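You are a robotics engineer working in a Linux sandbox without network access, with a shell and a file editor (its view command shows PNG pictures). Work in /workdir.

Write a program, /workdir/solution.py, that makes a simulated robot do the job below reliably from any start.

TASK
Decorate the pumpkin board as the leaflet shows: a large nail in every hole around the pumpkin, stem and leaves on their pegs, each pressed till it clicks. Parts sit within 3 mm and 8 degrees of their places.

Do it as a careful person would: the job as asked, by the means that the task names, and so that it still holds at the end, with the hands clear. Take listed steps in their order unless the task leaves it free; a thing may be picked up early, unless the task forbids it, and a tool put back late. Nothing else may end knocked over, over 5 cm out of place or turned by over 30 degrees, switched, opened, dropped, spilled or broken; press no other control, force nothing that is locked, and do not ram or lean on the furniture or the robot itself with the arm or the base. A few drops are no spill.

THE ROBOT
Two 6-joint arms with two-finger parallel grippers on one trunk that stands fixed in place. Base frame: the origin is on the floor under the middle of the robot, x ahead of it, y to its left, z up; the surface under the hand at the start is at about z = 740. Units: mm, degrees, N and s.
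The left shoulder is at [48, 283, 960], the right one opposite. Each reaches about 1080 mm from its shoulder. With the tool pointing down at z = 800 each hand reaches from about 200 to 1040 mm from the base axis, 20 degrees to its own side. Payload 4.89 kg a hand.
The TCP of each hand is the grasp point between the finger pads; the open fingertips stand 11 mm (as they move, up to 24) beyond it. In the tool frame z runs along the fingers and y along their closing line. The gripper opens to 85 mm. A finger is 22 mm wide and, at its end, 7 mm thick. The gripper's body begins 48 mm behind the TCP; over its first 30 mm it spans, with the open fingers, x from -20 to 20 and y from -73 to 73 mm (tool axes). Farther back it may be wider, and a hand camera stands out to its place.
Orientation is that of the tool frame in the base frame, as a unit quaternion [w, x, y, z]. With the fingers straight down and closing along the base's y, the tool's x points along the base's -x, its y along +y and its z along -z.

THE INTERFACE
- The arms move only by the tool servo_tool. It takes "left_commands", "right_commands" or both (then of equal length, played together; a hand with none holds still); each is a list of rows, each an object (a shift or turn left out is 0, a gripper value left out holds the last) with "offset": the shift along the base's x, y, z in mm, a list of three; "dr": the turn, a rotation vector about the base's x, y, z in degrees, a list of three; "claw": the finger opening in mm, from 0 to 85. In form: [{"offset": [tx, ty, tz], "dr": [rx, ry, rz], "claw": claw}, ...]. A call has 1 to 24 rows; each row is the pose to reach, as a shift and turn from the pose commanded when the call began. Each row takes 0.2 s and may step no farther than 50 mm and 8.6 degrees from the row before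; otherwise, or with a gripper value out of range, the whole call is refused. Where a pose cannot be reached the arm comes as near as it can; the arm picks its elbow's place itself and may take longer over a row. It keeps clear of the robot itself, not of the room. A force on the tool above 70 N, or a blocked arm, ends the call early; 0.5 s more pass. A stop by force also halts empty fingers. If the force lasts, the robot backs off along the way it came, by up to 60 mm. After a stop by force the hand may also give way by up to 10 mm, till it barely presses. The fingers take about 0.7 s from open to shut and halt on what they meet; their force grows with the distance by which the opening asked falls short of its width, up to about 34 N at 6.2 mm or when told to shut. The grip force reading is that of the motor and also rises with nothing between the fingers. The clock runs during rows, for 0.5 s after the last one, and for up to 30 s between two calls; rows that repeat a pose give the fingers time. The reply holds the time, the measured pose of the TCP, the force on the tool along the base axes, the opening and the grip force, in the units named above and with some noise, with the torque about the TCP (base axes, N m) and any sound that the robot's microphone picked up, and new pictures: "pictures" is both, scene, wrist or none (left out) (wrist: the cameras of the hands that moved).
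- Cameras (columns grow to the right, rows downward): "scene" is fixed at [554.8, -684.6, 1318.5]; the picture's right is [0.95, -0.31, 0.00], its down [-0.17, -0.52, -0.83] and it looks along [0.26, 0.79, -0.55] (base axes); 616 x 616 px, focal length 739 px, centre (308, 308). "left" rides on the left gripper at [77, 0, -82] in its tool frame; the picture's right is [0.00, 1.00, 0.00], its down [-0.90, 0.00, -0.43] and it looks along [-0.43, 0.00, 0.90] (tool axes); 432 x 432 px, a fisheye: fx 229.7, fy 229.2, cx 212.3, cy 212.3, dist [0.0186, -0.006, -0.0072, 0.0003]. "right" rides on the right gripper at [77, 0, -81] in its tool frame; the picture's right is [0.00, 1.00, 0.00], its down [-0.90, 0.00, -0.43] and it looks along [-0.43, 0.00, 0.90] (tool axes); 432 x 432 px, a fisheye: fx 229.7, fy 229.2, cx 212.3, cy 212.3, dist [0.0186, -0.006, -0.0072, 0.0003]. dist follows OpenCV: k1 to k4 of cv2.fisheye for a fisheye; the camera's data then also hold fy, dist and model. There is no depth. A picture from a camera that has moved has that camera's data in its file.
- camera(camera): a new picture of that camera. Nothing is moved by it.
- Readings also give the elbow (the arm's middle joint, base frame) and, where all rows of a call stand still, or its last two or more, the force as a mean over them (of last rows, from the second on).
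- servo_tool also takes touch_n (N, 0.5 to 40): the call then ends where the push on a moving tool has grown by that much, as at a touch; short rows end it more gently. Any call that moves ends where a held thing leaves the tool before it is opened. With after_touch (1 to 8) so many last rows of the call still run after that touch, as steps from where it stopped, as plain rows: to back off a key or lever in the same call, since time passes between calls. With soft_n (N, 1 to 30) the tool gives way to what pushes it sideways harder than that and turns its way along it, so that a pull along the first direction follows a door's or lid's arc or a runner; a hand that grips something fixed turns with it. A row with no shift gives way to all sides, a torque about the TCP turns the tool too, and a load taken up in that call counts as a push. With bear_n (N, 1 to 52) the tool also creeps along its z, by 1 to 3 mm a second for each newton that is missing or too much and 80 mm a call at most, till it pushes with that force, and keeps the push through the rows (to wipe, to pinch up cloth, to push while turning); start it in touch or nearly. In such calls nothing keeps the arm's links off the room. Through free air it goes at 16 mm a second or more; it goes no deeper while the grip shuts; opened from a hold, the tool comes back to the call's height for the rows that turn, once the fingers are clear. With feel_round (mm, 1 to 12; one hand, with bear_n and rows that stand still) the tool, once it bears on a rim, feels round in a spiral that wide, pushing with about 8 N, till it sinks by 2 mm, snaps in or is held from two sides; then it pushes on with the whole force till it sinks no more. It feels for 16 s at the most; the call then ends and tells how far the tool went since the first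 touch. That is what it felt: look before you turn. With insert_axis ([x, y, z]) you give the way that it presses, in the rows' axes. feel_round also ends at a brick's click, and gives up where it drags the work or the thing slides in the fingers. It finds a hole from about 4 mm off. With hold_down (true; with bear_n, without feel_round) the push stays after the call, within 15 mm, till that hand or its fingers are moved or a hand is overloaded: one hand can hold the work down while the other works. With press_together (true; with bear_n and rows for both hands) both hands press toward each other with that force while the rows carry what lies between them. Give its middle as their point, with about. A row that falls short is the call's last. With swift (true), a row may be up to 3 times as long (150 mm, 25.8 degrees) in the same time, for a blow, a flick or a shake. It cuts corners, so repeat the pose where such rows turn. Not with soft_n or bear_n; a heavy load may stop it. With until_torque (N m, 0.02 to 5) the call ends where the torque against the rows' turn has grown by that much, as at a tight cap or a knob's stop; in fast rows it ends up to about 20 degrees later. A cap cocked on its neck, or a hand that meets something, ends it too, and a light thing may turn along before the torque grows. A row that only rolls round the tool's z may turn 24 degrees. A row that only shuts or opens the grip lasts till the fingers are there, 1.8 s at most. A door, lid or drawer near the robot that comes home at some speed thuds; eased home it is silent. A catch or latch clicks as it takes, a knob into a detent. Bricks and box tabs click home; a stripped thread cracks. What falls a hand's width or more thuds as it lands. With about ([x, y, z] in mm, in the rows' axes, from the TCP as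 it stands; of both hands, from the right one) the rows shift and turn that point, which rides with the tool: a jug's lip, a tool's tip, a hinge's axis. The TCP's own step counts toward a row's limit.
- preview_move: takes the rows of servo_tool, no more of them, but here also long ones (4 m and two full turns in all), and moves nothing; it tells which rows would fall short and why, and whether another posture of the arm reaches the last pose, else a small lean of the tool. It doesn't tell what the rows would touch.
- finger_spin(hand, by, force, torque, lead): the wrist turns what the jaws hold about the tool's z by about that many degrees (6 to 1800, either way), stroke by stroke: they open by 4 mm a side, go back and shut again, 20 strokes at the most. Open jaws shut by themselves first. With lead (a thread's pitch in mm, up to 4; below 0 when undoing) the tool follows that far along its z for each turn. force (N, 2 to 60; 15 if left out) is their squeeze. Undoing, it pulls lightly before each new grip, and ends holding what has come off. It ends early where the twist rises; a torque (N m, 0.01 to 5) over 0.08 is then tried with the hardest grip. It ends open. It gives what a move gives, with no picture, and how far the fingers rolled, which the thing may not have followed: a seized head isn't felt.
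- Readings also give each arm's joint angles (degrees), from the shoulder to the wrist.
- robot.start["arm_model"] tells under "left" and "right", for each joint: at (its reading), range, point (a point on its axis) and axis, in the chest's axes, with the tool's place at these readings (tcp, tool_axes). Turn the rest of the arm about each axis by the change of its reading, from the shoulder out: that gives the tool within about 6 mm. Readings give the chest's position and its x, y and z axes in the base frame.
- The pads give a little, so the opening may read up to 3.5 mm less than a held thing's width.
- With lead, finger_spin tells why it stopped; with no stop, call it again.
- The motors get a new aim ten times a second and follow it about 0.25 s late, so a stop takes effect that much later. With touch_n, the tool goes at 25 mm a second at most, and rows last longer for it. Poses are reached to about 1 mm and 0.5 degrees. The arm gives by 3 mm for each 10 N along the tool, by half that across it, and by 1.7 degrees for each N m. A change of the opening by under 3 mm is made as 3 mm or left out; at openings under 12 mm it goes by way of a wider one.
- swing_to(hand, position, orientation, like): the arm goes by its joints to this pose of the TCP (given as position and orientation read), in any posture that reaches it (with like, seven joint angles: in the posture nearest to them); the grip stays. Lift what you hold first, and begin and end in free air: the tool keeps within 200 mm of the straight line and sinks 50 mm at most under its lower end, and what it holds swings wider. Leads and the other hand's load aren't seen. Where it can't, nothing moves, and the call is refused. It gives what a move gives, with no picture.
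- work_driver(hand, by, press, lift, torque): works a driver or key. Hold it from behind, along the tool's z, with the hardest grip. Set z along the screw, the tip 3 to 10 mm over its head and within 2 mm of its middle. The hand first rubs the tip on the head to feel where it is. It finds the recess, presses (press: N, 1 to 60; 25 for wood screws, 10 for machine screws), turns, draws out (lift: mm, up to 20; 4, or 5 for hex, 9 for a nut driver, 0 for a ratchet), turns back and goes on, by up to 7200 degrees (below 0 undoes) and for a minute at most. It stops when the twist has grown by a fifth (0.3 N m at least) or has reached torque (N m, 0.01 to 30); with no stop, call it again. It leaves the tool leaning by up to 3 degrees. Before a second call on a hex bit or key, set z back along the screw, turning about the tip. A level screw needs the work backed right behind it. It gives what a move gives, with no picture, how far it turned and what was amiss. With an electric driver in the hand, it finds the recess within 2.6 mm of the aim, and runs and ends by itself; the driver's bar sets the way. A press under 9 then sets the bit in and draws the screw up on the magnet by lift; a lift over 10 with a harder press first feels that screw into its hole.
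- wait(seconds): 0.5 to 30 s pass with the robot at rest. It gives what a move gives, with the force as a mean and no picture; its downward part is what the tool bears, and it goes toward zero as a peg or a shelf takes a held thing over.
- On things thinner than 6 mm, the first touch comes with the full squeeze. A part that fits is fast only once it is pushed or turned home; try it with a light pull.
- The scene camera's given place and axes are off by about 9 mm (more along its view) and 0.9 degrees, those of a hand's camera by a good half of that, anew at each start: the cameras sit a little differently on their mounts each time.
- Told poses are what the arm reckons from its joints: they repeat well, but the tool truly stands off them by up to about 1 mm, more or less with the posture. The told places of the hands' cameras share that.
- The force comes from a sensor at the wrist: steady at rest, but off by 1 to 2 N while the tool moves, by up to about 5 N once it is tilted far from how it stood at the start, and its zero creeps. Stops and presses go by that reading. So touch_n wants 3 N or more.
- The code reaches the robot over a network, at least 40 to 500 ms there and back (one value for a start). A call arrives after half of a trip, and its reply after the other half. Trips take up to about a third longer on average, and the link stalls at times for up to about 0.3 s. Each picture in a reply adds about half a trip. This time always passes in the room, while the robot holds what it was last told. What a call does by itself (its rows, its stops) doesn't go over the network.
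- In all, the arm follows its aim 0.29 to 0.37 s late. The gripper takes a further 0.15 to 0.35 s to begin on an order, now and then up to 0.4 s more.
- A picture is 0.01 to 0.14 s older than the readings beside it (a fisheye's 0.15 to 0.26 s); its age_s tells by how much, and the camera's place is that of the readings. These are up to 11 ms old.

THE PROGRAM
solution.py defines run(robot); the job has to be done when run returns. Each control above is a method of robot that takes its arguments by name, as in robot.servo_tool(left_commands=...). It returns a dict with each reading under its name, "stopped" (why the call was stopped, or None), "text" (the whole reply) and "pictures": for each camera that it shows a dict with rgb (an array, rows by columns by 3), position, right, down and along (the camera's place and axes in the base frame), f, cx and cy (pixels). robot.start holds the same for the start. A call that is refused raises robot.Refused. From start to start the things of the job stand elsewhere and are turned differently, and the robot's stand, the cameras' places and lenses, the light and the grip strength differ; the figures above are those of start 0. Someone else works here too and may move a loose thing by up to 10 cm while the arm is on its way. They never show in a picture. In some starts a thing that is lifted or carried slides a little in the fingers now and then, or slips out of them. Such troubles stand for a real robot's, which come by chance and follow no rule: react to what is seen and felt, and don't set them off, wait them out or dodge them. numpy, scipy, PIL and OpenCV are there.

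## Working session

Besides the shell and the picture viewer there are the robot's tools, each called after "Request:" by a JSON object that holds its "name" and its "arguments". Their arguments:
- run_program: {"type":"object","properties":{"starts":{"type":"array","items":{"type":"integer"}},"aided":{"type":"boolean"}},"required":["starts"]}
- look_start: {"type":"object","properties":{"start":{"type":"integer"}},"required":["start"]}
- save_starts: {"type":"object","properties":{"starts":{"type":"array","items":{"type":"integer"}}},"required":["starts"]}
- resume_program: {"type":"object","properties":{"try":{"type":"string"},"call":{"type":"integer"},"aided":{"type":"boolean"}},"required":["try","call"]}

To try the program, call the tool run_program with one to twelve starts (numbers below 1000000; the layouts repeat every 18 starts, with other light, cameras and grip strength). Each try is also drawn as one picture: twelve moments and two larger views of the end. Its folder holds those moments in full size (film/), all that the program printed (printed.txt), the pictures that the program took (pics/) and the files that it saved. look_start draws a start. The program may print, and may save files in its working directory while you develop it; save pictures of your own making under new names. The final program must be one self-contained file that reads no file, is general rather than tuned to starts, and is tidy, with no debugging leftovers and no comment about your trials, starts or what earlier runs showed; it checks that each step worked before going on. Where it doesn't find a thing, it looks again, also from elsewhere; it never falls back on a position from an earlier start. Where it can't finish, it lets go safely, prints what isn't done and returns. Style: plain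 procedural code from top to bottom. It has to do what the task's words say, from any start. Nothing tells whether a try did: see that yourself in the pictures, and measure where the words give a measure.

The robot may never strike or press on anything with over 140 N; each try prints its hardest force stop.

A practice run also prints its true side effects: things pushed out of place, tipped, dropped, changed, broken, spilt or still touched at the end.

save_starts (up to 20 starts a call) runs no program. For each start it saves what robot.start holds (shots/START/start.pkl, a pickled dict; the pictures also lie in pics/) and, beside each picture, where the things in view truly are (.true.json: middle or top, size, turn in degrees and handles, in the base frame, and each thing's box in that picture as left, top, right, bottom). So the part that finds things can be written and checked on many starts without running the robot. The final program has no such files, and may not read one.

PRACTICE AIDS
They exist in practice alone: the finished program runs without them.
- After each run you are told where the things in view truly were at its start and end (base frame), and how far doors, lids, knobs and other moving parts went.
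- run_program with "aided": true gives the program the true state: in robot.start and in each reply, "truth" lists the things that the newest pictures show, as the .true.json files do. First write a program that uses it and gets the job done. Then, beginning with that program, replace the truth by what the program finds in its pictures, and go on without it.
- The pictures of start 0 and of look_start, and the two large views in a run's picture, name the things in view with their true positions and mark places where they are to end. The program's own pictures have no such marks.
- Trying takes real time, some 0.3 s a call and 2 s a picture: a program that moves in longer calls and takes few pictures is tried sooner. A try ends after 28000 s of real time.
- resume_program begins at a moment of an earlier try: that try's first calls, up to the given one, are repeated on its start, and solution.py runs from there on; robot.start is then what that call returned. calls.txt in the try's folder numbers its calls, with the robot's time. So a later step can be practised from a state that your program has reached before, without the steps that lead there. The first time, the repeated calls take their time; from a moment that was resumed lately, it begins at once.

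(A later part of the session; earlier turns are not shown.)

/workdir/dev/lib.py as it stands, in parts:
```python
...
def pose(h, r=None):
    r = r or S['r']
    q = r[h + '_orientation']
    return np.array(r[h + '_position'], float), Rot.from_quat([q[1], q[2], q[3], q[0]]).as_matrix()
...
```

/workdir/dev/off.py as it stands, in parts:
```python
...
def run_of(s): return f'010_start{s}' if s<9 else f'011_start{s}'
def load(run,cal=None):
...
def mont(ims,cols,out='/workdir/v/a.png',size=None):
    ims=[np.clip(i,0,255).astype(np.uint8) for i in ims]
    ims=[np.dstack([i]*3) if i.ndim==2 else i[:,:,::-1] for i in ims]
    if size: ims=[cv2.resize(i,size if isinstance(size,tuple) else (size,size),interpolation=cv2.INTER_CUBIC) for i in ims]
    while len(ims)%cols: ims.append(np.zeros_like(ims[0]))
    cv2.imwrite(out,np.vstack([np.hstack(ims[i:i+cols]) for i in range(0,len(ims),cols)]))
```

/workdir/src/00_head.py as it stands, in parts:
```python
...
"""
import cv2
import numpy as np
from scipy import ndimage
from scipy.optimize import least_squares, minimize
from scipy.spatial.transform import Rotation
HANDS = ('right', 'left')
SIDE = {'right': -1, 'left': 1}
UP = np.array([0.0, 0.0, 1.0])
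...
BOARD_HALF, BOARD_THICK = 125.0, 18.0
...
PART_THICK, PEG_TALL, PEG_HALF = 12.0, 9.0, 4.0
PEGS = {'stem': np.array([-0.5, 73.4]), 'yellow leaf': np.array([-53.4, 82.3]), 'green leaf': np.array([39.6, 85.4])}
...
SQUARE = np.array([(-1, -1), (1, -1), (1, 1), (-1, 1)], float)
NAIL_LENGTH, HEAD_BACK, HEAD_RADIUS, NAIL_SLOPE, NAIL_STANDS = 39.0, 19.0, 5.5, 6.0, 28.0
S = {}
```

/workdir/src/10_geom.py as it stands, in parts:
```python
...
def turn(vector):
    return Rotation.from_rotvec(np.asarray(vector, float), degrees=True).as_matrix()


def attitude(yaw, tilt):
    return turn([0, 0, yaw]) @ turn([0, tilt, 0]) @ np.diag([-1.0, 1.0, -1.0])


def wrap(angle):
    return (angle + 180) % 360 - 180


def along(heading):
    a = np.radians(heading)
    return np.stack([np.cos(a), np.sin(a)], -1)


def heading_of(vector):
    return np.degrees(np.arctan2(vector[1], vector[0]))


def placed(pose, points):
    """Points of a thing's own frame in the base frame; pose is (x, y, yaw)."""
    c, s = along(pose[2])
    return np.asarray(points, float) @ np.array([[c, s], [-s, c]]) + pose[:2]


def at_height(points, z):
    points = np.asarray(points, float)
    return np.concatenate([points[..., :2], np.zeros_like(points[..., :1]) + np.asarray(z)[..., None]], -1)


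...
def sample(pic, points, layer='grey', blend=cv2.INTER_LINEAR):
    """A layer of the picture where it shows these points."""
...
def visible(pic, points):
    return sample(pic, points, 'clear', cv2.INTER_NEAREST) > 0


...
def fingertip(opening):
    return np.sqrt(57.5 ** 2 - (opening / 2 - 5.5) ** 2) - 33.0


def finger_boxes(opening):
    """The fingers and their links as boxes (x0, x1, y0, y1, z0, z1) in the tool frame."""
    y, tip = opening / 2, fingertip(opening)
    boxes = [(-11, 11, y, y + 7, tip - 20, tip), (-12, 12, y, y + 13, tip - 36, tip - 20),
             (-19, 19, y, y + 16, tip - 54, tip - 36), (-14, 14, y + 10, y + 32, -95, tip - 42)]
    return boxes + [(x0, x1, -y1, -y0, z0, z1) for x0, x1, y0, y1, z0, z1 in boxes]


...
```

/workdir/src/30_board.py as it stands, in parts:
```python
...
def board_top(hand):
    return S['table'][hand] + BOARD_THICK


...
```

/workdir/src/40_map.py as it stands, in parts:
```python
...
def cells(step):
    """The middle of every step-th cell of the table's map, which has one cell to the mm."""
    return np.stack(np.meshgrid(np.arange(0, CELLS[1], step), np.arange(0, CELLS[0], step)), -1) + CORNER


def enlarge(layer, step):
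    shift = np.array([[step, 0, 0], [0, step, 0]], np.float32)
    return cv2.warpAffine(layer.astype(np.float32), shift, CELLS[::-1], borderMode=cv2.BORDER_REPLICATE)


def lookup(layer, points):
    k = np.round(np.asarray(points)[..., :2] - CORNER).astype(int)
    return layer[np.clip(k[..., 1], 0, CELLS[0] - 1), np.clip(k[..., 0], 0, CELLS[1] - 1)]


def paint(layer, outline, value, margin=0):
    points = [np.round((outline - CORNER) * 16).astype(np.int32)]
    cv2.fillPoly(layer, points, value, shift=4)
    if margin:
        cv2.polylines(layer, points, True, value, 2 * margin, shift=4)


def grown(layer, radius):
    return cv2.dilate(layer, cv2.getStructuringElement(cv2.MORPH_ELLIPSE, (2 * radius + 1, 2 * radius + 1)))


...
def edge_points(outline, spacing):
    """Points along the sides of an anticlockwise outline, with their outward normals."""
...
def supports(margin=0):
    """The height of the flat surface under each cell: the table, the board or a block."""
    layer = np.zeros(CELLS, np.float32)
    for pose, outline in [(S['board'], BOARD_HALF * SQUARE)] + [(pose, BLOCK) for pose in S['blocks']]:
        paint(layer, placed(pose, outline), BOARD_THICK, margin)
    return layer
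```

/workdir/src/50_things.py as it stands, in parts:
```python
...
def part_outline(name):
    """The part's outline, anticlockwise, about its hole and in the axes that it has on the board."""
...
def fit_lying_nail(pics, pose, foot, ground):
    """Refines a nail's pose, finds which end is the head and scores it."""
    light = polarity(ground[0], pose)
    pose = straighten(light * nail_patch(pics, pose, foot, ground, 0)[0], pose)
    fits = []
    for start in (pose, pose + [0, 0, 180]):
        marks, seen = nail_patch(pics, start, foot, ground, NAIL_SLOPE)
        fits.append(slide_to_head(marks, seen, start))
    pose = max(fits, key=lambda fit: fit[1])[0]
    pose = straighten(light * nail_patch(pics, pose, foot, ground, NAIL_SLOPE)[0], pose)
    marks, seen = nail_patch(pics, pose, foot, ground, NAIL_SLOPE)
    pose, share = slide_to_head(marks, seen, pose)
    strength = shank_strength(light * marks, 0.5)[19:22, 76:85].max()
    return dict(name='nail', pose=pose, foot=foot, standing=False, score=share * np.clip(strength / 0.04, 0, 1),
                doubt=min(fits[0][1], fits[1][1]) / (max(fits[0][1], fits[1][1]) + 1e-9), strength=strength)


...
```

```bash
cd /workdir; python3 - <<'EOF'
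import re
p='src/10_geom.py'; s=open(p).read()
s=s.replace('''def attitude(yaw, tilt):
    return turn([0, 0, yaw]) @ turn([0, tilt, 0]) @ np.diag([-1.0, 1.0, -1.0])
''','''def attitude(yaw, tilt):
    """The tool's axes, as columns."""
    yaw, tilt = np.broadcast_arrays(np.radians(yaw), np.radians(tilt))
    c, s, ct, st = np.cos(yaw), np.sin(yaw), np.cos(tilt), np.sin(tilt)
    rows = [-c * ct, -s, -c * st, -s * ct, c, -s * st, st, 0 * st, -ct]
    return np.stack(rows, -1).reshape(yaw.shape + (3, 3))
''')
open(p,'w').write(s)
p='src/00_head.py'; s=open(p).read()
s=s.replace('import least_squares, minimize','import least_squares')
open(p,'w').write(s)
EOF
cat > src/60_plan.py <<'EOF'


# ---------------------------------------------------------------- reach, room and ways
# A hand's pose is (x, y, z, yaw, tilt), with the TCP's place.

ARM_BASE = np.array([60.0, 420.0, 960.0])
UPPER_ARM, FOREARM, ARM_OFFSET, WRIST_LINK, WRIST_TO_TCP = 425.0, 392.2, 134.0, 100.0, 241.8
BALL = np.array([(0, 0, -1)] + [(*(r * along(a)), z) for r, z in ((0.7, -0.7), (1, 0)) for a in range(0, 360, 45)])
NO_LOAD = np.zeros((0, 3))


def pose_for(point, spot, yaw, tilt):
    """The pose that brings a point of the tool's frame to a spot."""
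    return np.r_[spot - attitude(yaw, tilt) @ point, yaw, tilt]


def moved(pose, shift):
    return pose + np.r_[shift, 0, 0]


def raised(pose, height):
    return moved(pose, height * UP)


def carried(poses, points):
    """Points of the tool's frame in the base frame."""
    return poses[..., None, :3] + points @ np.swapaxes(attitude(poses[..., 3], poses[..., 4]), -1, -2)


def posture(hand, poses):
    """The arm's stretch, heading and wrist roll at each pose, and points along its wrist and forearm."""
    base = ARM_BASE * [1, SIDE[hand], 1]
    axes = attitude(poses[:, 3], poses[:, 4])
    x, z = axes[..., 0], axes[..., 2]
    wrist = poses[:, :3] - WRIST_TO_TCP * z - base
    lean = np.degrees(np.arcsin(np.minimum(ARM_OFFSET / np.hypot(*wrist.T[:2]), 1)))
    heading = heading_of(wrist.T) + SIDE[hand] * lean
    ahead, aside = at_height(along(heading), 0), at_height(along(heading + 90), 0)
    link = np.cross(z, aside)
    link /= np.linalg.norm(link, axis=1, keepdims=True)
    knuckle = wrist - WRIST_LINK * link
    out, up = (knuckle * ahead).sum(1), knuckle[:, 2]
    span = np.hypot(out, up)
    roll = np.degrees(np.arctan2((x * np.cross(link, z)).sum(1), -(x * link).sum(1)))
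    rise = np.arctan2(up, out) + np.arccos(np.minimum((UPPER_ARM ** 2 + span ** 2 - FOREARM ** 2) / (2 * UPPER_ARM * span), 1))
    elbow = UPPER_ARM * (np.cos(rise)[:, None] * ahead + np.sin(rise)[:, None] * UP)
    end = knuckle + SIDE[hand] * ARM_OFFSET * aside
    bones = ((wrist + 90 * z, wrist - 20 * z, 4), (wrist, knuckle - 20 * link, 4), (knuckle, end, 5), (end, elbow, 9))
    return span, heading, roll, base + np.concatenate([np.linspace(a, b, n, axis=1) for a, b, n in bones], 1)


def strain(hand, poses):
    """How near each pose is to the arm's limits: 0 well inside, infinite out of reach."""
    span, _, roll, _ = posture(hand, poses)
    cost = (np.maximum(span - 740, 0) / 45) ** 2 + np.maximum(np.abs(roll) - 155, 0) / 15
    return np.where((span < 809) & (span > 220) & (np.abs(roll) < 172), cost, np.inf)


def skin(box, spacing):
    """Points all over a box's faces."""
    lines = [np.linspace(a, b, int(np.ceil(abs(b - a) / spacing)) + 1) for a, b in np.reshape(box, (3, 2))]
    points = np.stack(np.meshgrid(*lines, indexing='ij'), -1)
    outer = np.ones(points.shape[:3], bool)
    outer[1:-1, 1:-1, 1:-1] = False
    return points[outer]


@lru_cache(None)
def hand_points(opening):
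    """Points on the finger ends, and on the rest of the hand with its camera."""
    boxes = finger_boxes(opening)
    ends = [skin(box, 4) for box in boxes[0::4] + boxes[1::4]]
    boxes = boxes[2::4] + boxes[3::4] + [(-20, 20, -40, 40, -70, -48), (55, 99, -22, 22, -104, -60),
                                         (40, 77, -15, 15, -140, -100), (-62, -40, -20, 20, -125, -78)]
    barrel = [(*(radius * along(a)), z) for z, radius in ((-64, 38), (-80, 40), (-100, 43), (-120, 45), (-140, 45))
              for a in range(0, 360, 15)]
    return np.concatenate(ends), np.concatenate([skin(box, 10) for box in boxes] + [barrel])


def shapes_of(thing):
    """A loose thing as outlines, each with its height over the table."""
    if thing['name'] != 'nail':
        return [(placed(thing['pose'], part_outline(thing['name'])), thing['foot'] + PART_THICK)]
    if thing['standing']:
        return [(placed(thing['pose'], HEAD_RADIUS * SQUARE), thing['foot'] + NAIL_STANDS)]
    return [(placed(thing['pose'], SQUARE * [NAIL_LENGTH / 2, 1]), thing['foot'] + 7),
            (placed(thing['pose'], SQUARE * [1, HEAD_RADIUS] - [HEAD_BACK, 0]), thing['foot'] + 2 * HEAD_RADIUS)]


def obstacles(hand, without=None, foot=0.0):
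    """Height maps of all that is in a hand's way, widened for its finger ends, its body and its arm."""
    shapes = [shape for thing in S['loose'] if thing is not without for shape in shapes_of(thing)]
    for name, peg in PEGS.items():
        outline = part_outline(name) if name in S['done'] else PEG_HALF * SQUARE
        shapes.append((placed(S['board'], peg + outline), BOARD_THICK + (PART_THICK if name in S['done'] else PEG_TALL)))
    shapes += [(placed(S['board'], hole + HEAD_RADIUS * SQUARE), BOARD_THICK + NAIL_STANDS + 2)
               for k, hole in enumerate(HOLES) if k in S['done']]
    shapes += [(S['pose'][other][:2] + 120 * along(np.arange(0, 360, 30)), WALL) for other in HANDS if other != hand]
    heights = supports()
    for outline, height in sorted(shapes, key=lambda shape: shape[1]):
        paint(heights, outline, float(height))
    heights = np.maximum(heights, S['others'])
    heights[heights > foot + 0.5] += 1.5
    body = grown(heights, 5)
    return dict(tight=grown(heights, 1), roomy=grown(heights, 3), body=body, arm=cv2.dilate(body, np.ones((25, 25))))


def is_clear(hand, poses, opening, room, gap=0.0, load=NO_LOAD, fit='roomy'):
    """At which of the poses the arm, the hand and its load stay the gap above everything."""
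    ends, body = hand_points(round(opening))
    clear = np.ones(len(poses), bool)
    for points, layer, margin in ((np.r_[ends, load], fit, 0), (body, 'body', 2), (None, 'arm', 8)):
        if clear.any():
            if points is None:
                spots = (posture(hand, poses[clear])[3][:, :, None] + 45 * BALL).reshape(clear.sum(), -1, 3)
            else:
                spots = carried(poses[clear], points)
            clear[clear] = (spots[..., 2] - S['table'][hand] - lookup(room[layer], spots) >= gap + margin).all(1)
    return clear


def unwound(hand, pose):
    """The same pose, with its yaw counted within the wrist's range."""
    heading = posture(hand, pose[None])[1][0]
    return np.r_[pose[:3], heading + wrap(pose[3] - heading), pose[4]]


def between(start, goal, pivot=0.0, step=40.0):
    """Rows from one pose to another; seen from above, a point pivot mm behind the TCP goes straight."""
    def back(poses):
        return pivot * attitude(poses[..., 3], poses[..., 4])[..., :2, 2]

    swing = np.hypot(*(goal - start)[3:])
    length = np.linalg.norm((goal - start)[:3] - np.r_[back(goal) - back(start), 0]) + pivot * np.radians(swing)
    shares = np.linspace(0, 1, int(max(length / step, swing / 7.2)) + 2)[1:, None]
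    poses = start + shares * (goal - start)
    poses[:, :2] += back(poses) - back(start) - shares * (back(goal) - back(start))
    return poses


def route(hand, start, goal, opening, room, load=NO_LOAD):
    """Rows of a clear way between two poses in free air, or None."""
    start, goal = unwound(hand, start), unwound(hand, goal)
    middle = (start + goal) / 2
    hub = np.r_[640, 0.5 * middle[1] + 60 * SIDE[hand], max(middle[2], S['table'][hand] + 150), middle[3], 0]
    ways = [[]]
    for height in (20, 45, 80):
        level = max(start[2], goal[2]) + height - 20
        ways += [[raised(middle, height)], [raised(start, height), raised(goal, height)],
                 [raised(start, level - start[2]), raised(goal, level - goal[2])]]
    ways += [[hub], [raised(start, 25), hub, raised(goal, 25)], [raised(start, 70), raised(hub, 60), raised(goal, 70)]]
    for way in ways:
        corners = [start, *way, goal]
        for pivot in (0.0, WRIST_TO_TCP):
            fine = np.concatenate([between(a, b, pivot, 12.0) for a, b in zip(corners, corners[1:])])
            roll = posture(hand, fine)[2]
            if (np.isfinite(strain(hand, fine)).all() and (np.abs(np.diff(roll)) < 90).all()
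                    and is_clear(hand, fine, opening, room, 5.0, load).all()):
                legs = [between(a, b, pivot) for a, b in zip(corners, corners[1:])]
                return np.concatenate([np.r_[leg, leg[-1:]] for leg in legs])
    return None
EOF
sed -i 's/^import cv2$/from functools import lru_cache\n\nimport cv2/' src/00_head.py; head -14 src/00_head.py
```

```text
"""Decorates the pumpkin board: stem, leaves, the right eight nails, then the left eight.

Units are mm, degrees and N. A hand's attitude is (yaw, tilt): yaw about the vertical, tilt about
the fingers' closing line, positive where the hand's camera goes up.
"""
from functools import lru_cache

import cv2
import numpy as np
from scipy import ndimage
from scipy.optimize import least_squares
from scipy.spatial.transform import Rotation

HANDS = ('right', 'left')
```

```bash
cd /workdir; cat > src/65_grips.py <<'EOF'


# ---------------------------------------------------------------- choosing grips and places

CAMERA = np.array([77.0, 0.0, -82.0])
HELD_HEAD = np.array([-6.5, 0.0, 20.0])
PICK_TILT = 50.0
SET_TILT = PICK_TILT - 90 + NAIL_SLOPE
NAIL_AXIS = attitude(0, SET_TILT).T @ -UP
HELD_TIP = HELD_HEAD + NAIL_LENGTH * NAIL_AXIS
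PART_GRIPS = {'stem': ((0, 8), 90, 24.8), 'yellow leaf': ((-7, 1.2), -10.5, 34.0), 'green leaf': ((7, 1.6), 13.2, 34.0)}
TILTS = (0, 10, -10, 20, -20, 30, -30, 40, 50)


def pad_point(width, tilt, height):
    """The middle of the pads at this height over their lowest corner."""
    s, c = np.sin(np.radians(abs(tilt))), np.cos(np.radians(tilt))
    inward = min(11, height / (2 * s + 1e-9))
    return np.array([np.sign(tilt) * (inward - 11), 0, fingertip(width) - (height - inward * s) / c])


def grips_for(thing):
    """The ways to take a thing: each brings a point of the tool to a spot of the thing."""
    def grip(kind, point, spot, yaw, tilt, width, opening, cost):
        return dict(kind=kind, point=point, spot=np.array(spot), yaw=yaw, tilt=tilt, width=width, opening=opening, cost=cost)

    if thing['name'] != 'nail':
        spot, yaw, width = PART_GRIPS[thing['name']]
        return [grip('sides', pad_point(width, tilt, 4.5), (*spot, 6), yaw + flip, tilt, width, width + spare,
                     abs(tilt - 10) / 20 + (spare < 10))
                for flip in (0, 180) for tilt in TILTS for spare in (7, 13)]
    if thing['standing']:
        return [grip('head', HELD_HEAD, (0, 0, NAIL_STANDS - 1), yaw, SET_TILT, 10.4, 20, 0) for yaw in range(0, 360, 15)]
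    grips = [grip('head', HELD_HEAD, (-HEAD_BACK, 0, HEAD_RADIUS + 1), 180, PICK_TILT, 10.4, opening, cost)
             for opening, cost in ((20, 0), (16, 1))]
    for flip, tilt in [(flip, tilt) for flip in (0, 180) for tilt in TILTS]:
        price = abs(tilt - 5) / 20
        grips += [grip('shank', pad_point(3, tilt, 3.0 - 0.1 * x), (x, 0, 3.5 - 0.1 * x), flip + skew, tilt, 2.5,
                       12 + 0.45 * abs(skew), price + abs(skew) / 15 + abs(x + 3) / 8)
                  for x in (-3, 4, 11) for skew in (0, 15, -15, 30, -30)]
        grips += [grip('faces', np.array([x, 0, fingertip(1) + 2.4]), (-HEAD_BACK, 0, HEAD_RADIUS), 90 + flip + skew, tilt,
                       1.0, 12, 1.5 + price + abs(skew) / 12 + (x / 9) ** 2)
                  for x in (0, 5, -5, 8, -8, 11, -11) for skew in (0, 10, -10, 20, -20)]
    return grips


def grip_pose(hand, thing, grip):
    spot = np.r_[placed(thing['pose'], grip['spot'][:2]), S['table'][hand] + thing['foot'] + grip['spot'][2]]
    return pose_for(grip['point'], spot, thing['pose'][2] + grip['yaw'], grip['tilt'])


def load_of(hand, thing, grip):
    """Points on the underside of the held thing, in the tool's frame."""
    if grip['kind'] == 'head':
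        return np.linspace(HELD_HEAD, HELD_TIP, 10)
    outline = np.linspace((-20, 0), (20, 0), 10) if thing['name'] == 'nail' else edge_points(part_outline(thing['name']), 4)[0]
    pose = grip_pose(hand, thing, grip)
    return (at_height(placed(thing['pose'], outline), S['table'][hand] + thing['foot']) - pose[:3]) @ attitude(*pose[3:])


def hover(hand, pose, opening, room, load=NO_LOAD, least=30):
    """The lowest pose over this one from which the hand can move off sideways, or None."""
    poses = np.array([raised(pose, least + more) for more in (0, 12, 28)])
    good = np.isfinite(strain(hand, poses)) & is_clear(hand, poses, opening, room, 6.0, load)
    return poses[good.argmax()] if good.any() else None


def can_grip(hand, thing, grip, room, fit):
    pose = grip_pose(hand, thing, grip)
    return (np.isfinite(strain(hand, pose[None])[0])
            and all(is_clear(hand, pose[None], opening, room, fit=fit)[0] for opening in (grip['opening'], grip['width']))
            and hover(hand, pose, grip['opening'], room, load_of(hand, thing, grip)) is not None)


def on_board(name):
    """The part as it is to lie."""
    return dict(name=name, pose=np.r_[placed(S['board'], PEGS[name]), S['board'][2]], foot=BOARD_THICK)


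def nail_pose(hand, spot, height, yaw, tip=HELD_TIP, tilt=SET_TILT):
    """The pose that holds the nail upright, its tip at this height over a spot of the board."""
    return pose_for(tip, np.r_[spot, board_top(hand) + height], yaw, tilt)


def setting_yaws(hand, hole, room):
    """The yaws at which the hand can set a nail into the hole and see it do so, the best first."""
    spot, middle = placed(S['board'], HOLES[hole]), placed(S['board'], PUMPKIN_MIDDLE)
    others = placed(S['board'], HOLES[[k for k in range(len(HOLES)) if k in S['done']]]) - spot
    options = []
    for yaw in range(-180, 180, 10):
        poses = np.array([nail_pose(hand, spot, -14, yaw), nail_pose(hand, spot, 25, yaw),
                          nail_pose(hand, middle - 20 * along(yaw), -3, yaw)])
        seen = placed(np.r_[0, 0, -yaw], others)
        hidden = ((np.abs(seen[:, 1]) < 12) & (np.abs(seen[:, 0] + 20) < 50)).any()
        cost = strain(hand, poses).max() + abs(posture(hand, poses)[2][0]) / 40 + 3 * hidden
        if cost < 20 and is_clear(hand, poses, 20, room, 1.0).all():
            options.append((cost, yaw))
    return [yaw for _, yaw in sorted(options)]


def leads_home(hand, thing, grip, goal, room):
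    """Whether the hand can set the thing into its place without another grip."""
    if thing['name'] != 'nail':
        return can_grip(hand, on_board(goal), grip, room, 'tight')
    if ('yaws', goal) not in room:
        room['yaws', goal] = setting_yaws(hand, goal, room)
    return grip['kind'] == 'head' and len(room['yaws', goal]) > 0


def grip_key(hand, grip):
    return hand, grip['kind'], grip['yaw'], grip['tilt']


def best_grip(thing, goal, rooms, direct):
    """The cheapest way to take a thing, as (cost, hand, grip, direct), or None."""
    grips = [grip for grip in grips_for(thing) if not direct or grip['kind'] in ('head', 'sides')]
    options = []
    for hand in rooms:
        poses = np.array([grip_pose(hand, thing, grip) for grip in grips])
        costs = strain(hand, raised(poses, 30))
        if direct and thing['name'] != 'nail':
            costs += strain(hand, np.array([raised(grip_pose(hand, on_board(goal), grip), 30) for grip in grips]))
        for cost, grip in zip(costs, grips):
            cost += grip['cost'] + (hand != S['active']) + 4 * thing['failed'].count(grip_key(hand, grip))
            options += [(cost + more, hand, grip, fit) for more, fit in ((0, 'roomy'), (2.5, 'tight')) if cost < np.inf]
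    for cost, hand, grip, fit in sorted(options, key=lambda option: option[0]):
        if can_grip(hand, thing, grip, rooms[hand], fit) and (not direct or leads_home(hand, thing, grip, goal, rooms[hand])):
            return cost + 7 * (not direct), hand, grip, direct
    return None


def plan_pick(thing, goal):
    """The cheaper of taking the thing straight to its place and of laying it down handier first."""
    rooms = {hand: obstacles(hand, thing, thing['foot']) for hand in HANDS}
    plan = best_grip(thing, goal, rooms, True)
    if plan and plan[0] < 7:
        return plan
    plans = [plan for plan in (plan, best_grip(thing, goal, rooms, False)) if plan]
    return min(plans, key=lambda plan: plan[0]) if plans else None


def plan_rest(hand, thing, grip, goal):
    """Where to lay the held thing so that it is easy to take again: the thing as it would lie, or None."""
    rooms = {other: obstacles(other) for other in HANDS}
    spots = cells(20).reshape(-1, 2)
    free = ndimage.distance_transform_edt(rooms[hand]['tight'][::4, ::4] == 0) * 4
    free = np.minimum(lookup(enlarge(free, 4), spots), spots[:, 0] - S['extent'][0][0] - 25)
    costs = np.linalg.norm(spots - (590, 150 * SIDE[hand]), axis=1) + 5 * np.maximum(90 - free, 0)
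    options = []
    for k in np.argsort(np.where(free > 45, costs, np.inf))[:min(60, (free > 45).sum())]:
        for heading in range(0, 360, 20):
            lying = dict(thing, pose=np.r_[spots[k], heading], foot=0.0, standing=False, failed=[])
            if can_grip(hand, lying, grip, rooms[hand], 'roomy'):
                plans = [best_grip(dict(lying, pose=lying['pose'] + [0, 0, roll]), goal, rooms, True) for roll in (-15, 15)]
                if all(plans) and abs(wrap(heading)) > 25:
                    options.append((sum(plan[0] for plan in plans) + strain(hand, grip_pose(hand, lying, grip)[None])[0], lying))
        if options and min(cost for cost, _ in options) < 4:
            break
    return min(options, key=lambda option: option[0])[1] if options else None


def viewpoints(hand, spot, attitudes, room, opening):
    """Clear poses that bring the hand's camera close over a spot of the table, the best first."""
    shifts = [np.zeros(2)] + [r * along(a) for r in (30, 60, 100) for a in range(0, 360, 45)]
    places = np.array([(*shift, height) for shift in shifts for height in (125, 140, 160, 185, 220, 270)])
    poses, costs = [], []
    for yaw, tilt, price in attitudes:
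        axes = attitude(yaw, tilt)
        sight = -places @ axes
        aimed = (np.abs(np.degrees(np.arctan2(-sight[:, 0], sight[:, 2])) - 15) < 40) & (np.abs(sight[:, 1]) < 0.6 * sight[:, 2])
        tcp = np.r_[spot, S['table'][hand]] + places - axes @ CAMERA
        poses.append(np.c_[tcp, np.tile((yaw, tilt), (len(places), 1))][aimed])
        costs.append((price + places[:, 2] + 1.2 * np.linalg.norm(places[:, :2], axis=1))[aimed])
    poses, costs = np.concatenate(poses), np.concatenate(costs)
    costs = costs + 5 * strain(hand, poses)
    for k in np.argsort(costs)[:np.isfinite(costs).sum()]:
        if is_clear(hand, poses[k][None], opening, room, 10.0)[0]:
            yield poses[k]
EOF
cat > dev/t18.py <<'EOF'
exec(open('/workdir/dev/off.py').read())
PARK={h:np.array([420,370*SIDE[h],1000,0,0.]) for h in HANDS}
def setup(s):
    S.update(pickle.load(open(f'/workdir/dev/map{s}.pkl','rb')))
    parts,N,St=pickle.load(open(f'/workdir/dev/things{s}.pkl','rb'))
    for n,p in parts.items(): paint(S['others'],placed(p['pose'],part_outline(n)),0,14)
    L=pickle.load(open(f'/workdir/runs/{run_of(s)}/log.pkl','rb'))
    T=[t for p in L for t in p.get('truth') or [] if t['name']=='large nail']
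    N=[n for n in N if min(np.linalg.norm(n['pose'][:2]-t['centre'][:2]) for t in T)<7 or n['score']>0.55]
    S['loose']=[dict(t,failed=[]) for t in list(parts.values())+N+St]; S['done']=[]; S['pose']=dict(PARK); S['active']='right'
if __name__=='__main__':
  for s in map(int,sys.argv[1].split(',')):
    setup(s); out=[]; t0=time.time()
    for goal in list(PEGS)+list(range(16)):
        cands=[t for t in S['loose'] if t['name']==(goal if goal in PEGS else 'nail')]
        plan=None
        for t in cands:
            plan=plan_pick(t,goal)
            if plan: break
        if plan is None:
            out.append(f'NONE{goal}:'+str([t['pose'].round().tolist() for t in cands]))
            if goal in PEGS: continue
            break
        c,h,g,d=plan; S['active']=h; S['loose']=[u for u in S['loose'] if u is not t]
        room=obstacles(h,None,t['foot']); load=load_of(h,t,g)
        a=hover(h,grip_pose(h,t,g),g['opening'],room,load); room=obstacles(h)
        v=next(viewpoints(h,t['pose'][:2],[(a[3],a[4],0)],room,50),None)
        tag=f"{h[0]}{g['kind'][0:2]}{g['tilt']:.0f}:{c:.0f}"
        if v is None: tag+='!V'
        elif route(h,PARK[h],v,50,room) is None: tag+='!R0'
        if d:
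            if goal in PEGS: b=hover(h,grip_pose(h,on_board(goal),g),g['width'],room,load)
            else:
                yaw=setting_yaws(h,goal,room)[0]; b=nail_pose(h,placed(S['board'],PUMPKIN_MIDDLE)-20*along(yaw),14,yaw)
        else:
            r=plan_rest(h,t,g,goal); tag='*'+tag
            b=None if r is None else hover(h,grip_pose(h,r,g),g['width'],room,load)
        if b is None: tag+='!B'
        elif route(h,a,b,g['width'],room,load) is None: tag+='!R1'
        out.append(tag); S['done'].append(goal)
    print(s,*out,f'{time.time()-t0:.0f}s',flush=True)
EOF
cat > dev/par.sh <<'EOF'
cd /workdir; export OMP_NUM_THREADS=1; (python3 dev/$1 0,1,2,3,4,5,6,7,8 $2 > /tmp/a.txt 2>&1 &  python3 dev/$1 9,10,11,12,13,14,15,16,17 $2 > /tmp/b.txt 2>&1; wait); cat /tmp/a.txt /tmp/b.txt
EOF
time bash dev/par.sh t18.py
```

```text
0 *lsi50:11 lsi10:1 lsi30:1 lhe50:0 *lsh50:13 *lsh-30:10 *lsh0:7 *lsh20:8 *lsh0:7 *lsh0:7 *lfa-20:10 lhe50:0 lhe50:0 *lsh0:7 *lsh0:7 lhe50:2 *lsh-30:9!V lhe50:0 *rsh50:14!R0 14s
1 lsi-20:3 lsi10:1 lsi10:0 *lsh0:7 *lsh-10:8 *lsh0:7 *lsh50:16 *lsh20:8 *lsh10:8 *lsh0:8 *lfa-30:12 lhe50:1 *lsh0:7 *lfa-10:9 *rfa40:11 *lsh0:8 *rsh10:8 *rfa40:10 *rfa50:11 10s
2 NONEstem:[[952.0, -262.0, 326.0]] lsi10:1 lsi10:3 rhe50:1 rhe50:0 *lsh0:8 lhe50:1 *lsh50:11 *lsh0:7 *lsh0:7 lhe50:0 *lsh0:7 *lsh0:7 lhe50:0 *lsh50:11 *rsh40:11!R1 *rsh0:7 *rsh20:8 *lsh10:9 9s
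3 NONEstem:[[767.0, -246.0, 90.0]] lsi10:2 lsi10:0 lhe50:1 *rsh40:10 *lsh10:9 *lsh30:9 *lsh0:7 lhe50:0 *lsh0:7 rhe50:2 *rfa20:10 *rfa30:10 *rsh40:10 *rsh10:7 lhe50:3 *lfa0:10 lhe50:2 *lsh10:8 9s
4 NONEstem:[[917.0, -198.0, 92.0]] *lsi10:8!B *lsi10:7 *lsh0:7 rhe50:3 lhe50:2 *lsh50:12 lhe50:1 *lsh0:7 *lsh0:7 lhe50:0 *lsh-20:8 rhe50:2 lhe50:1 rhe50:1 *rsh0:7 lhe50:1 *lfa0:10 NONE15:[[907.0, -276.0, 237.0]] 183s
5 NONEstem:[[1037.0, -265.0, 43.0]] lsi10:1 lsi10:0 lhe50:0 lhe50:0 *lsh10:7 lhe50:0 *lsh-20:8 *lsh40:10 *lsh0:7 *lsh-10:8 *lsh0:7 lhe50:0 *lsh0:7 *rfa50:14 rhe50:0 *rsh0:8 NONE14:[[954.0, -302.0, 119.0], [773.0, -244.0, 139.0]] 23s
6 NONEstem:[[980.0, -209.0, 154.0]] lsi10:2 lsi30:1 *lsh0:7 *lsh0:7 *lsh0:7 *lsh0:7 *lfa-20:10 lhe50:0 *lsh0:7 lhe50:1 lhe50:0 lhe50:0 lhe50:0 lhe50:0 lhe50:0 *lfa-30:11 *lfa-30:11!V *lfa10:10 8s
7 NONEstem:[[890.0, -135.0, 166.0]] lsi10:2 lsi30:1 lhe50:1 lhe50:0 lhe50:0 *rfa50:13 rhe50:0 *lsh50:11 lhe50:0 lhe50:0 lhe50:0 lhe50:0 lhe50:0 *lfa0:10 rhe50:1 *rfa20:10 NONE14:[[932.0, -283.0, 103.0]] 11s
8 NONEstem:[[934.0, -260.0, 47.0]] lsi10:2 lsi30:1 lhe50:1 *lsh-30:10 *lsh0:7 lhe50:1 *lfa0:10 *lfa-20:10 *lfa-30:12 *rsh40:10!R0 lhe50:2 *lsh0:7 *lsh0:7 *lsh0:7 lhe50:0 lhe50:0 lhe50:0 NONE15:[[966.0, -64.0, 65.0]] 9s
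9 rsi20:1 lsi10:2 lsi30:1 *rsh-10:9 *lsh0:9 *lsh0:7 lhe50:0 lhe50:0 *lsh0:7 lhe50:0 *lsh-20:8 *rsh30:10 *rsh0:7 *rsh-20:9 rhe50:0 rhe50:0 rhe50:0 *rfa0:9 *rsh0:7 8s
10 rsi10:4 rsi40:2 lsi30:2 *rsh10:10 lhe50:1 lhe50:0 *lsh0:7 *lsh0:7 *lsh0:7 lhe50:0 *rfa-30:12!V lhe50:1 *rsh30:11 *rfa0:9 *rsh20:8 rhe50:0 lhe50:1 *lsh-10:8 *lsh0:7 8s
11 *rsi10:7 NONEyellow leaf:[[942.0, 224.0, 281.0]] lsi30:3 *lsh0:7 lhe50:0 lhe50:1 *rsh20:10 *rsh0:9 *rsh0:7 *lsh0:8 lhe50:0 lhe50:0 lhe50:0 lhe50:1 *rsh20:10 *rfa-30:13!V *rsh0:7 *rfa10:9 NONE15:[] 8s
12 *rsi10:7 rsi40:2 lsi30:2 *lsh0:7 *lsh0:7 lhe50:0 *rsh10:8 lhe50:1 *lsh0:7 *lsh0:7 *lsh0:7 *rsh20:11 rhe50:0 rhe50:0 lhe50:1 *lsh-10:8 *lsh-30:9!V *rsh0:8 rhe-34:0 8s
13 rsi20:1 lsi10:2 *lsi10:7 *lsh0:7 lhe50:0 lhe50:0 *lsh0:7 *lsh0:7 lhe50:0 lhe50:0 *rsh30:11 *lsh0:8 *lfa40:10 lhe50:0 rhe50:1 *rsh0:7 *rsh10:10 rhe50:0 rhe50:1 8s
14 *rsi20:8 lsi10:2 lsi30:1 *lsh0:7 *lsh0:7 *lsh0:7 *lsh0:7 lhe50:0 *rsh-10:9 *rsh10:7 lhe50:1 *lsh10:7 rhe50:1 *rsh0:7 lhe50:1 *lsh10:7 lhe50:0 *lfa20:10 NONE15:[[958.0, -95.0, 229.0]] 11s
15 NONEstem:[[929.0, -327.0, 349.0]] lsi10:3 lsi30:1 *lsh0:7 *lsh0:7 lhe50:0 *rsh-20:9 *rfa-10:10 lhe50:1 rhe50:2 *rsh0:7 lhe50:1 *rsh-10:10 rhe50:0 *rsh0:7 *lsh0:8 rhe50:1 rhe-34:0 NONE15:[[967.0, 20.0, 345.0]] 9s
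16 lsi-10:2 lsi10:0 lsi10:1 lhe50:0 *rsh10:9 rhe50:0 *rsh0:7 rhe50:0 *rsh-30:9 *rsh40:10 *rsh10:7 lhe50:1 *lsh0:7 *lsh0:7 lhe50:1 lhe50:0 *lsh20:8 lhe50:0 *lsh-30:10!V 7s
17 rsi20:1 lsi-10:4 lsi30:1 rhe50:1 rhe50:0 *rsh0:7 rhe50:0 *rsh-10:8 *lsh0:8 *rsh-10:9 lhe50:2 lhe50:0 lhe50:0 *lsh0:7 *lfa10:9 lhe50:0 *lsh40:10 lhe50:0 NONE15:[] 6s
real	4m37.748s
user	5m40.713s
sys	0m4.950s
```

```bash
cd /workdir; cat > dev/t19.py <<'EOF'
exec(open('/workdir/dev/off.py').read())
cal=pickle.load(open('/workdir/dev/cal.pkl','rb'))
for s in (9,16,12):
    pics,things=load(run_of(s),cal[s])
    hi=[p for p in pics if p['tag']=='high']
    if s==9: mont([p['rgb'] for p in hi[:5]]+[hi[9]['rgb']],3,size=520)
    y0=S['board'][1]
    best=[]
    for foot in np.arange(978,1000,2.):
      for lean in np.arange(10,40,1.):
        u,v=np.meshgrid(np.arange(-150,150,2.),np.arange(10,200,2.))
        P=np.stack([foot+v*np.sin(np.radians(lean)),y0+u,740+v*np.cos(np.radians(lean))],-1)
        I=[(sample(p,P),visible(p,P)) for p in hi]
        I=[(a-cv2.GaussianBlur(a,(0,0),6),m) for a,m in I]
        sc=sum((a*b*m*n).sum() for i,(a,m) in enumerate(I) for b,n in I[:i])/sum(((a*a+b*b)*m*n).sum()/2 for i,(a,m) in enumerate(I) for b,n in I[:i])
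        best.append((sc,foot,lean))
    print(s,sorted(best)[-3:])
EOF
python3 dev/t19.py
```

```text
9 [(np.float32(0.807918), np.float64(988.0), np.float64(28.0)), (np.float32(0.81805235), np.float64(984.0), np.float64(30.0)), (np.float32(0.8241551), np.float64(986.0), np.float64(29.0))]
16 [(np.float32(0.8720146), np.float64(986.0), np.float64(29.0)), (np.float32(0.877889), np.float64(984.0), np.float64(31.0)), (np.float32(0.8887906), np.float64(986.0), np.float64(30.0))]
12 [(np.float32(0.8395358), np.float64(986.0), np.float64(29.0)), (np.float32(0.85456604), np.float64(984.0), np.float64(31.0)), (np.float32(0.8571038), np.float64(986.0), np.float64(30.0))]
```

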